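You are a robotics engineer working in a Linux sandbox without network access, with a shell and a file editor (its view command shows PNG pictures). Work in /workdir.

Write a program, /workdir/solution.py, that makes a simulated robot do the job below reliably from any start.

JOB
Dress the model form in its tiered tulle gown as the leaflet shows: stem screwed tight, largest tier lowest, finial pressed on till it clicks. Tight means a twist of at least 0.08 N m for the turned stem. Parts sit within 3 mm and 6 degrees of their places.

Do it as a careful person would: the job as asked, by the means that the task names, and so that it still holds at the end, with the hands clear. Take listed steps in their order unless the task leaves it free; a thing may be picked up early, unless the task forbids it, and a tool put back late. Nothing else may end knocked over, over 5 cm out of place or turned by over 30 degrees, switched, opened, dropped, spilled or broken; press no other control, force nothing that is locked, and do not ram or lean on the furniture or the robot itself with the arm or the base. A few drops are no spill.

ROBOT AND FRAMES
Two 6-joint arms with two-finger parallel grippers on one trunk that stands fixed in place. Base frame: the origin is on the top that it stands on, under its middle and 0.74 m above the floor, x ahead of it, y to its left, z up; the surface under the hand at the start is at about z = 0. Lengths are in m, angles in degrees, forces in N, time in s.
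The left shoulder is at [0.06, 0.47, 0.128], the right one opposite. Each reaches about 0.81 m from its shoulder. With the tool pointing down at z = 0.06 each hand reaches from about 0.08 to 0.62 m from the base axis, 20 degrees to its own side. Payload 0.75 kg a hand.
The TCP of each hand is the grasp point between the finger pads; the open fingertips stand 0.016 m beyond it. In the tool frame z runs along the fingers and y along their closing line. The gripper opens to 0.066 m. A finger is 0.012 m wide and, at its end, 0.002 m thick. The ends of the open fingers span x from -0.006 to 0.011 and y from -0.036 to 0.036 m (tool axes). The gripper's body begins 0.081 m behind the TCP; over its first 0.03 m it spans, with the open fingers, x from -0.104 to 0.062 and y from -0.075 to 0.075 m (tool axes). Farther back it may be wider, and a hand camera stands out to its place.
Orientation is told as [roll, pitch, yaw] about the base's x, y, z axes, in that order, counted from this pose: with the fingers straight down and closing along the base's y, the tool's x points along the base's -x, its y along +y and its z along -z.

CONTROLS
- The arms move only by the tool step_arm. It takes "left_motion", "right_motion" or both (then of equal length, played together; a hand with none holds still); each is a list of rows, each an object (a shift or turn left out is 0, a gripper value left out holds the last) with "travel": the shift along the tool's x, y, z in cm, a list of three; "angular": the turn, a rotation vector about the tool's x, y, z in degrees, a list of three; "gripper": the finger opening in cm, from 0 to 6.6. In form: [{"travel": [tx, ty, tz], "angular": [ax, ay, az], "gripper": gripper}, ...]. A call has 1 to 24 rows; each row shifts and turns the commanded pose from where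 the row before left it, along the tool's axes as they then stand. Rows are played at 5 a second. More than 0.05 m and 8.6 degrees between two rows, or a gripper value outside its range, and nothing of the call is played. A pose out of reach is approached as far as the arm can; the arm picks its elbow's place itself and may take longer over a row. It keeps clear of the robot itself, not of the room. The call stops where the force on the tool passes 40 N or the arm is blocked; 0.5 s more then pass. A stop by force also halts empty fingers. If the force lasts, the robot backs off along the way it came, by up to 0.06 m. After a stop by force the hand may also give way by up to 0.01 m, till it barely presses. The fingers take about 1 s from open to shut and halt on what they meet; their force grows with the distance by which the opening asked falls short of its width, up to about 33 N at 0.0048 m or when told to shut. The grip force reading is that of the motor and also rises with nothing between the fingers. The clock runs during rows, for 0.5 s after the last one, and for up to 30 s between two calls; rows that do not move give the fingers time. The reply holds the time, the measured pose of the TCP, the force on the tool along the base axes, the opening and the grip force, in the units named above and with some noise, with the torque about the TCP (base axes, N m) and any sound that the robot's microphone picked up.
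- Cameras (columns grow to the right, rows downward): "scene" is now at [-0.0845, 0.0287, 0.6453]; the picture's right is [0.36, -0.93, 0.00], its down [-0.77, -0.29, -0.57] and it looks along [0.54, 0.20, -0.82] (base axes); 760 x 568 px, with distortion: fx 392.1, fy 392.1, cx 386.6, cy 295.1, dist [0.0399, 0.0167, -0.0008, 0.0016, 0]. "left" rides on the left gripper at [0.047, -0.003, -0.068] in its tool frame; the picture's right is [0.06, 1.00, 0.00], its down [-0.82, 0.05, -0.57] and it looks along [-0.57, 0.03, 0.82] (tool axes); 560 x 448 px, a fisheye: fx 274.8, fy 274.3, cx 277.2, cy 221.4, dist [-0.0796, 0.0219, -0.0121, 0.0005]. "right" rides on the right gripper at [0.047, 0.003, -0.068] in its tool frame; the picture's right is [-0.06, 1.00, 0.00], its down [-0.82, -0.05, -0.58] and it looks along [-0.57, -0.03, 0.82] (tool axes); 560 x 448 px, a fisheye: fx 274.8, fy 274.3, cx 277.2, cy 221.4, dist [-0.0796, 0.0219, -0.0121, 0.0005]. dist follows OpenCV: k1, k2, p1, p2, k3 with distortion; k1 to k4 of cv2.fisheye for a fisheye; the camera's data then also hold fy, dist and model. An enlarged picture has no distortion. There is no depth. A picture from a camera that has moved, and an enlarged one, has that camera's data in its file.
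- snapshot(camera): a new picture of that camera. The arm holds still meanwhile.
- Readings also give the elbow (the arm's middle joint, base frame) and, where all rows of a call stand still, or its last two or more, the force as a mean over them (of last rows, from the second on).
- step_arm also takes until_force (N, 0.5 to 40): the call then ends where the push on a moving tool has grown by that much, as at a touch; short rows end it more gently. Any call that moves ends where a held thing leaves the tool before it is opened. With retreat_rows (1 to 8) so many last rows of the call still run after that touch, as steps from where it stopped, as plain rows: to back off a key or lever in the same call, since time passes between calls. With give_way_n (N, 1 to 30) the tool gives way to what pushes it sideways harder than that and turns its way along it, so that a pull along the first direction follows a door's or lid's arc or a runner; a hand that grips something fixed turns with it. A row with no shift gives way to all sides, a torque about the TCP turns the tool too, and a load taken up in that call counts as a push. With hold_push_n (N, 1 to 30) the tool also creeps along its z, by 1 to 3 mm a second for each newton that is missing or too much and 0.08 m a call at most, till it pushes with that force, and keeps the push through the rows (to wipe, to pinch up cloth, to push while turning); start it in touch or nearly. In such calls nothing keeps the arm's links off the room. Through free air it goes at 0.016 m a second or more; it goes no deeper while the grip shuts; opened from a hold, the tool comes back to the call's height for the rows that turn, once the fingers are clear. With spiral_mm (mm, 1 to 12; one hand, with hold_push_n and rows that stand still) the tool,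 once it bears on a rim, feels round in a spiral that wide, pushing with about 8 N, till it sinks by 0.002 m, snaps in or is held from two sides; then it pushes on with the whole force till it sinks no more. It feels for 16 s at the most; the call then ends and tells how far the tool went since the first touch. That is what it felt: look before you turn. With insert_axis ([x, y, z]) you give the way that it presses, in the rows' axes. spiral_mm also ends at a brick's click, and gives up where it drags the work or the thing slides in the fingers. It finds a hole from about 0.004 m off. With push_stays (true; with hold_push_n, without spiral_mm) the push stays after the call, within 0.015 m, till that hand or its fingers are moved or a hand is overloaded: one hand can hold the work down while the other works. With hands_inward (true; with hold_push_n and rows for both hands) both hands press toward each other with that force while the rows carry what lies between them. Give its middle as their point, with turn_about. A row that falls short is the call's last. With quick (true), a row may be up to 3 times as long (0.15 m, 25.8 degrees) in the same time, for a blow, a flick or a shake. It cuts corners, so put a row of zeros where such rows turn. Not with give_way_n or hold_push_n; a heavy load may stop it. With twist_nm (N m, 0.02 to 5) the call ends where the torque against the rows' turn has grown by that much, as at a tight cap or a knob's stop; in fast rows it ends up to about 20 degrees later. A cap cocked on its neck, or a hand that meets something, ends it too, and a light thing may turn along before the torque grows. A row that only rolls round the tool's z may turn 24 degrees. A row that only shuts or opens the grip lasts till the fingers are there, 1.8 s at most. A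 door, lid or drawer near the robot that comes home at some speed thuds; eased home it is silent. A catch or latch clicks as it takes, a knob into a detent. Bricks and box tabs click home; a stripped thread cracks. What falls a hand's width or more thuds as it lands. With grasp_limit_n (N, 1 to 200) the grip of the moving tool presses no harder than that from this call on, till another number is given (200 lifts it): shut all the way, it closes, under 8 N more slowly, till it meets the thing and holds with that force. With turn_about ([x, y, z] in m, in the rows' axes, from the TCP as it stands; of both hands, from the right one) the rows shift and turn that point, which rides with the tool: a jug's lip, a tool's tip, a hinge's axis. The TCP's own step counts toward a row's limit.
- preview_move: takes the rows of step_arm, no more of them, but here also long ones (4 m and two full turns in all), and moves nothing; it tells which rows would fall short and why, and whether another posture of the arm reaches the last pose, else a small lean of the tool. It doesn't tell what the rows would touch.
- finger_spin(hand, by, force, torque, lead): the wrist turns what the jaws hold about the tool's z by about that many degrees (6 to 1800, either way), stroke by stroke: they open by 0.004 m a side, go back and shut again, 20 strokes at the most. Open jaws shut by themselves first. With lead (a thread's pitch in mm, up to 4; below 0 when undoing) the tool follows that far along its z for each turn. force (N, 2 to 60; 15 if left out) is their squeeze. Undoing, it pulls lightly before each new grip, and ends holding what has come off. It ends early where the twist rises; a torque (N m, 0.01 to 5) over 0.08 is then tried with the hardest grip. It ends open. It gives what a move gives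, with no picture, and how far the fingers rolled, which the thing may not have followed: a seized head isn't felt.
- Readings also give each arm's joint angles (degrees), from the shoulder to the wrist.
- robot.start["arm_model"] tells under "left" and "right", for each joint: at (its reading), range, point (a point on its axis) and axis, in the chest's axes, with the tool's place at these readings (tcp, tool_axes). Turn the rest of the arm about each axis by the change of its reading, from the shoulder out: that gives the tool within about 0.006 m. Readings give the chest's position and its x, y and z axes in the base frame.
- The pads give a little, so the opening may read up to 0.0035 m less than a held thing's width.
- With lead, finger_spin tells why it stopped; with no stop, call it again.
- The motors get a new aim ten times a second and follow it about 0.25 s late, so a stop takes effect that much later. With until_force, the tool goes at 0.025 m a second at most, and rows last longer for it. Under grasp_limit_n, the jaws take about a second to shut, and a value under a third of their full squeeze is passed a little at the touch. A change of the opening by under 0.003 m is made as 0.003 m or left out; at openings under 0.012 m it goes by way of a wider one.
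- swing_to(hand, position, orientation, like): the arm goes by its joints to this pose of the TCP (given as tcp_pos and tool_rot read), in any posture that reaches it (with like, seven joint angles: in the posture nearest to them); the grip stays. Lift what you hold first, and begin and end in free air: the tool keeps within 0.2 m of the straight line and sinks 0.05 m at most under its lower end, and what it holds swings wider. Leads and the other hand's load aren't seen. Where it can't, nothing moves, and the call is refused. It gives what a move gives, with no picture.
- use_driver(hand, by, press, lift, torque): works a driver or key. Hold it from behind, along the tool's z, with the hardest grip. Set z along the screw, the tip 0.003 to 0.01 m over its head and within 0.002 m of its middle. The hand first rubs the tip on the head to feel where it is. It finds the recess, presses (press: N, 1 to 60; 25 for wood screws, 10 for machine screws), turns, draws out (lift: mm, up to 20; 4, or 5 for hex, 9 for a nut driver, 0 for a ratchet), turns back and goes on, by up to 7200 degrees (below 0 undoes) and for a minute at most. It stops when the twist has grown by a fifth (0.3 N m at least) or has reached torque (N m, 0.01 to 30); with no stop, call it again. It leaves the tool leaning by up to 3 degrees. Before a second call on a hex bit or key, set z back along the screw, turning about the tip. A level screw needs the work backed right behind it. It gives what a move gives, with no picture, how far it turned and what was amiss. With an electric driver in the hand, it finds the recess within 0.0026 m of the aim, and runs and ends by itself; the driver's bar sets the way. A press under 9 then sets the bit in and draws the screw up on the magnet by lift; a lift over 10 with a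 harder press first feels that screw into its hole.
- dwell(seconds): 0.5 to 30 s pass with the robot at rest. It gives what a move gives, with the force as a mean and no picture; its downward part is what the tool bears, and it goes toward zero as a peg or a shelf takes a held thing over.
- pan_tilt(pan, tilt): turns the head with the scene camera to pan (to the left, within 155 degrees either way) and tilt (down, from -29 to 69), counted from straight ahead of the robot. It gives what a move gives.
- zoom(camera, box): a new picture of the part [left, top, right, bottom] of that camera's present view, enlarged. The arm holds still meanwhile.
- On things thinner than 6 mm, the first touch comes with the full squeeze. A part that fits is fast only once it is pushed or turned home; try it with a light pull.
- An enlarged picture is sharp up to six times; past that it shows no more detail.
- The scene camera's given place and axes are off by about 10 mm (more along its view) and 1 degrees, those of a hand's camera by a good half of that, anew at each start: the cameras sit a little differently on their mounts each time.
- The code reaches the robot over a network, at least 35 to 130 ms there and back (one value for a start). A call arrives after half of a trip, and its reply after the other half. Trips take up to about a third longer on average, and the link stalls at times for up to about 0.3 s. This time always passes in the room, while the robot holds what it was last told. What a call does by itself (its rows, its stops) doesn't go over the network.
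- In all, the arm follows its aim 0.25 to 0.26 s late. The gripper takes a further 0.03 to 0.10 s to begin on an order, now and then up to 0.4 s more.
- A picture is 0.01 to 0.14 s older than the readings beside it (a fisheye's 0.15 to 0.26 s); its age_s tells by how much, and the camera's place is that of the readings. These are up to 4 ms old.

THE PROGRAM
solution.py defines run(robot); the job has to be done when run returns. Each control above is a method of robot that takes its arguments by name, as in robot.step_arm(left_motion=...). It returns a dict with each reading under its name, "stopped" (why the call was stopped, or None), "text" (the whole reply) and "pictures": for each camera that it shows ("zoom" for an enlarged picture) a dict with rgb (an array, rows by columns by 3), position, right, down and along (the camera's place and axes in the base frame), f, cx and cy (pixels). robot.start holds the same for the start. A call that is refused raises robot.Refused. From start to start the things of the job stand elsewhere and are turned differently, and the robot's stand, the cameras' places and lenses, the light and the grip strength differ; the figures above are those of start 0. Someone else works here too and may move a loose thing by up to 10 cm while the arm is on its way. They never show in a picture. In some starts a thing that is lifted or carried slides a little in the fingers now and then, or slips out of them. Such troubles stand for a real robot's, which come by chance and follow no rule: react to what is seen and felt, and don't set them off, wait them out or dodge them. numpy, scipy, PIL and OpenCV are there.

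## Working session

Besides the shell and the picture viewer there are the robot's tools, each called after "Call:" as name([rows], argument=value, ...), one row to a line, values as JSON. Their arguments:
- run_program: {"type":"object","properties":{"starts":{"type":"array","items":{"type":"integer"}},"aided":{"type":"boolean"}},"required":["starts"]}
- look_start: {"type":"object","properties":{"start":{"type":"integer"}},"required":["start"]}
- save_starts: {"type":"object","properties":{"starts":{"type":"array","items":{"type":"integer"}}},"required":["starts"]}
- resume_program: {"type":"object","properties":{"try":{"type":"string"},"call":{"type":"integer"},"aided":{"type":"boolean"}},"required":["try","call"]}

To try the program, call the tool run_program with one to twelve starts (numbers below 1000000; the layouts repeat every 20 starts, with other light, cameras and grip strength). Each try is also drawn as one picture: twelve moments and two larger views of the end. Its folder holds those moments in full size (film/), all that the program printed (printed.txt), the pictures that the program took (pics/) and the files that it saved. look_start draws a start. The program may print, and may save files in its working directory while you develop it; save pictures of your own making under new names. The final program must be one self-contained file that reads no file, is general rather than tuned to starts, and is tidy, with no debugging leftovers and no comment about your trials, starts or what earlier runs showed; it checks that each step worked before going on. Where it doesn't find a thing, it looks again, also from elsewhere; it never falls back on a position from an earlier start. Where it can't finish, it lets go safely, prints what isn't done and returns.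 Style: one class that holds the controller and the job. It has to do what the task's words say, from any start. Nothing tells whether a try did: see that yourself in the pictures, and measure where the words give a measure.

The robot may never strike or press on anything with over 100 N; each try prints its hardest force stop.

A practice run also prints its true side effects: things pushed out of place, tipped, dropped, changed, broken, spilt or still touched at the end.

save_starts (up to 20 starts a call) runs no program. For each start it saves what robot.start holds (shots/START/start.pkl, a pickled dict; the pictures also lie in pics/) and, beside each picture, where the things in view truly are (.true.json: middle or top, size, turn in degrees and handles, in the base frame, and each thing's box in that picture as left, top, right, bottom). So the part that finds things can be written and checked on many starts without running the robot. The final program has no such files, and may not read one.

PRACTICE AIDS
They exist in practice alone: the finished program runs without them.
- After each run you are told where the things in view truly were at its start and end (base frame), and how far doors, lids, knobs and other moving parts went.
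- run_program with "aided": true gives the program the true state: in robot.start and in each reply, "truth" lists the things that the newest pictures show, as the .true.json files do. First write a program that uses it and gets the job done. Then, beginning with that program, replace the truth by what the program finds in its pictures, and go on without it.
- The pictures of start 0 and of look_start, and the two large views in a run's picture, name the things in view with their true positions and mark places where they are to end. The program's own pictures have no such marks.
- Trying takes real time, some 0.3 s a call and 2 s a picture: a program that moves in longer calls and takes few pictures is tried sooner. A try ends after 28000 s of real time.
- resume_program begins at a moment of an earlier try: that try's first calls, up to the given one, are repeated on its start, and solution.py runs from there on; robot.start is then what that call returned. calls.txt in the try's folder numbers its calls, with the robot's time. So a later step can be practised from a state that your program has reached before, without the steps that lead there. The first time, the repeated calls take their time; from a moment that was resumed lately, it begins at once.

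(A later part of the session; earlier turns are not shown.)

```bash
cd /workdir; cmp solution.py dev/final_v7.py && echo same; grep -n "open(\|pickle\|/workdir\|truth" solution.py; head -22 solution.py; tail -4 solution.py
```

```text
same
"""Dresses the model form in its tiered tulle gown.

The head camera finds the parts, the hand cameras measure them by fitting their outlines, and the
same measurements calibrate both arms. Lengths are in m and angles in radians, except in the table
of parts, which is in mm.
"""
from itertools import product
from types import SimpleNamespace as Record

import cv2
import numpy as np
from scipy.optimize import linear_sum_assignment
from scipy.spatial import ConvexHull
from scipy.spatial.transform import Rotation

DEG = np.pi / 180
UP = np.array([0.0, 0.0, 1.0])
LEVEL = 1 - UP

# ---------------------------------------------------------------------------------- the robot
SHOULDER = {'left': np.array([0.06, 0.47, 0.128]), 'right': np.array([0.06, -0.47, 0.128])}
UPPER_ARM = np.array([0.05955, 0.0, 0.3])


def run(robot):
    Dresser(robot).dress()
```

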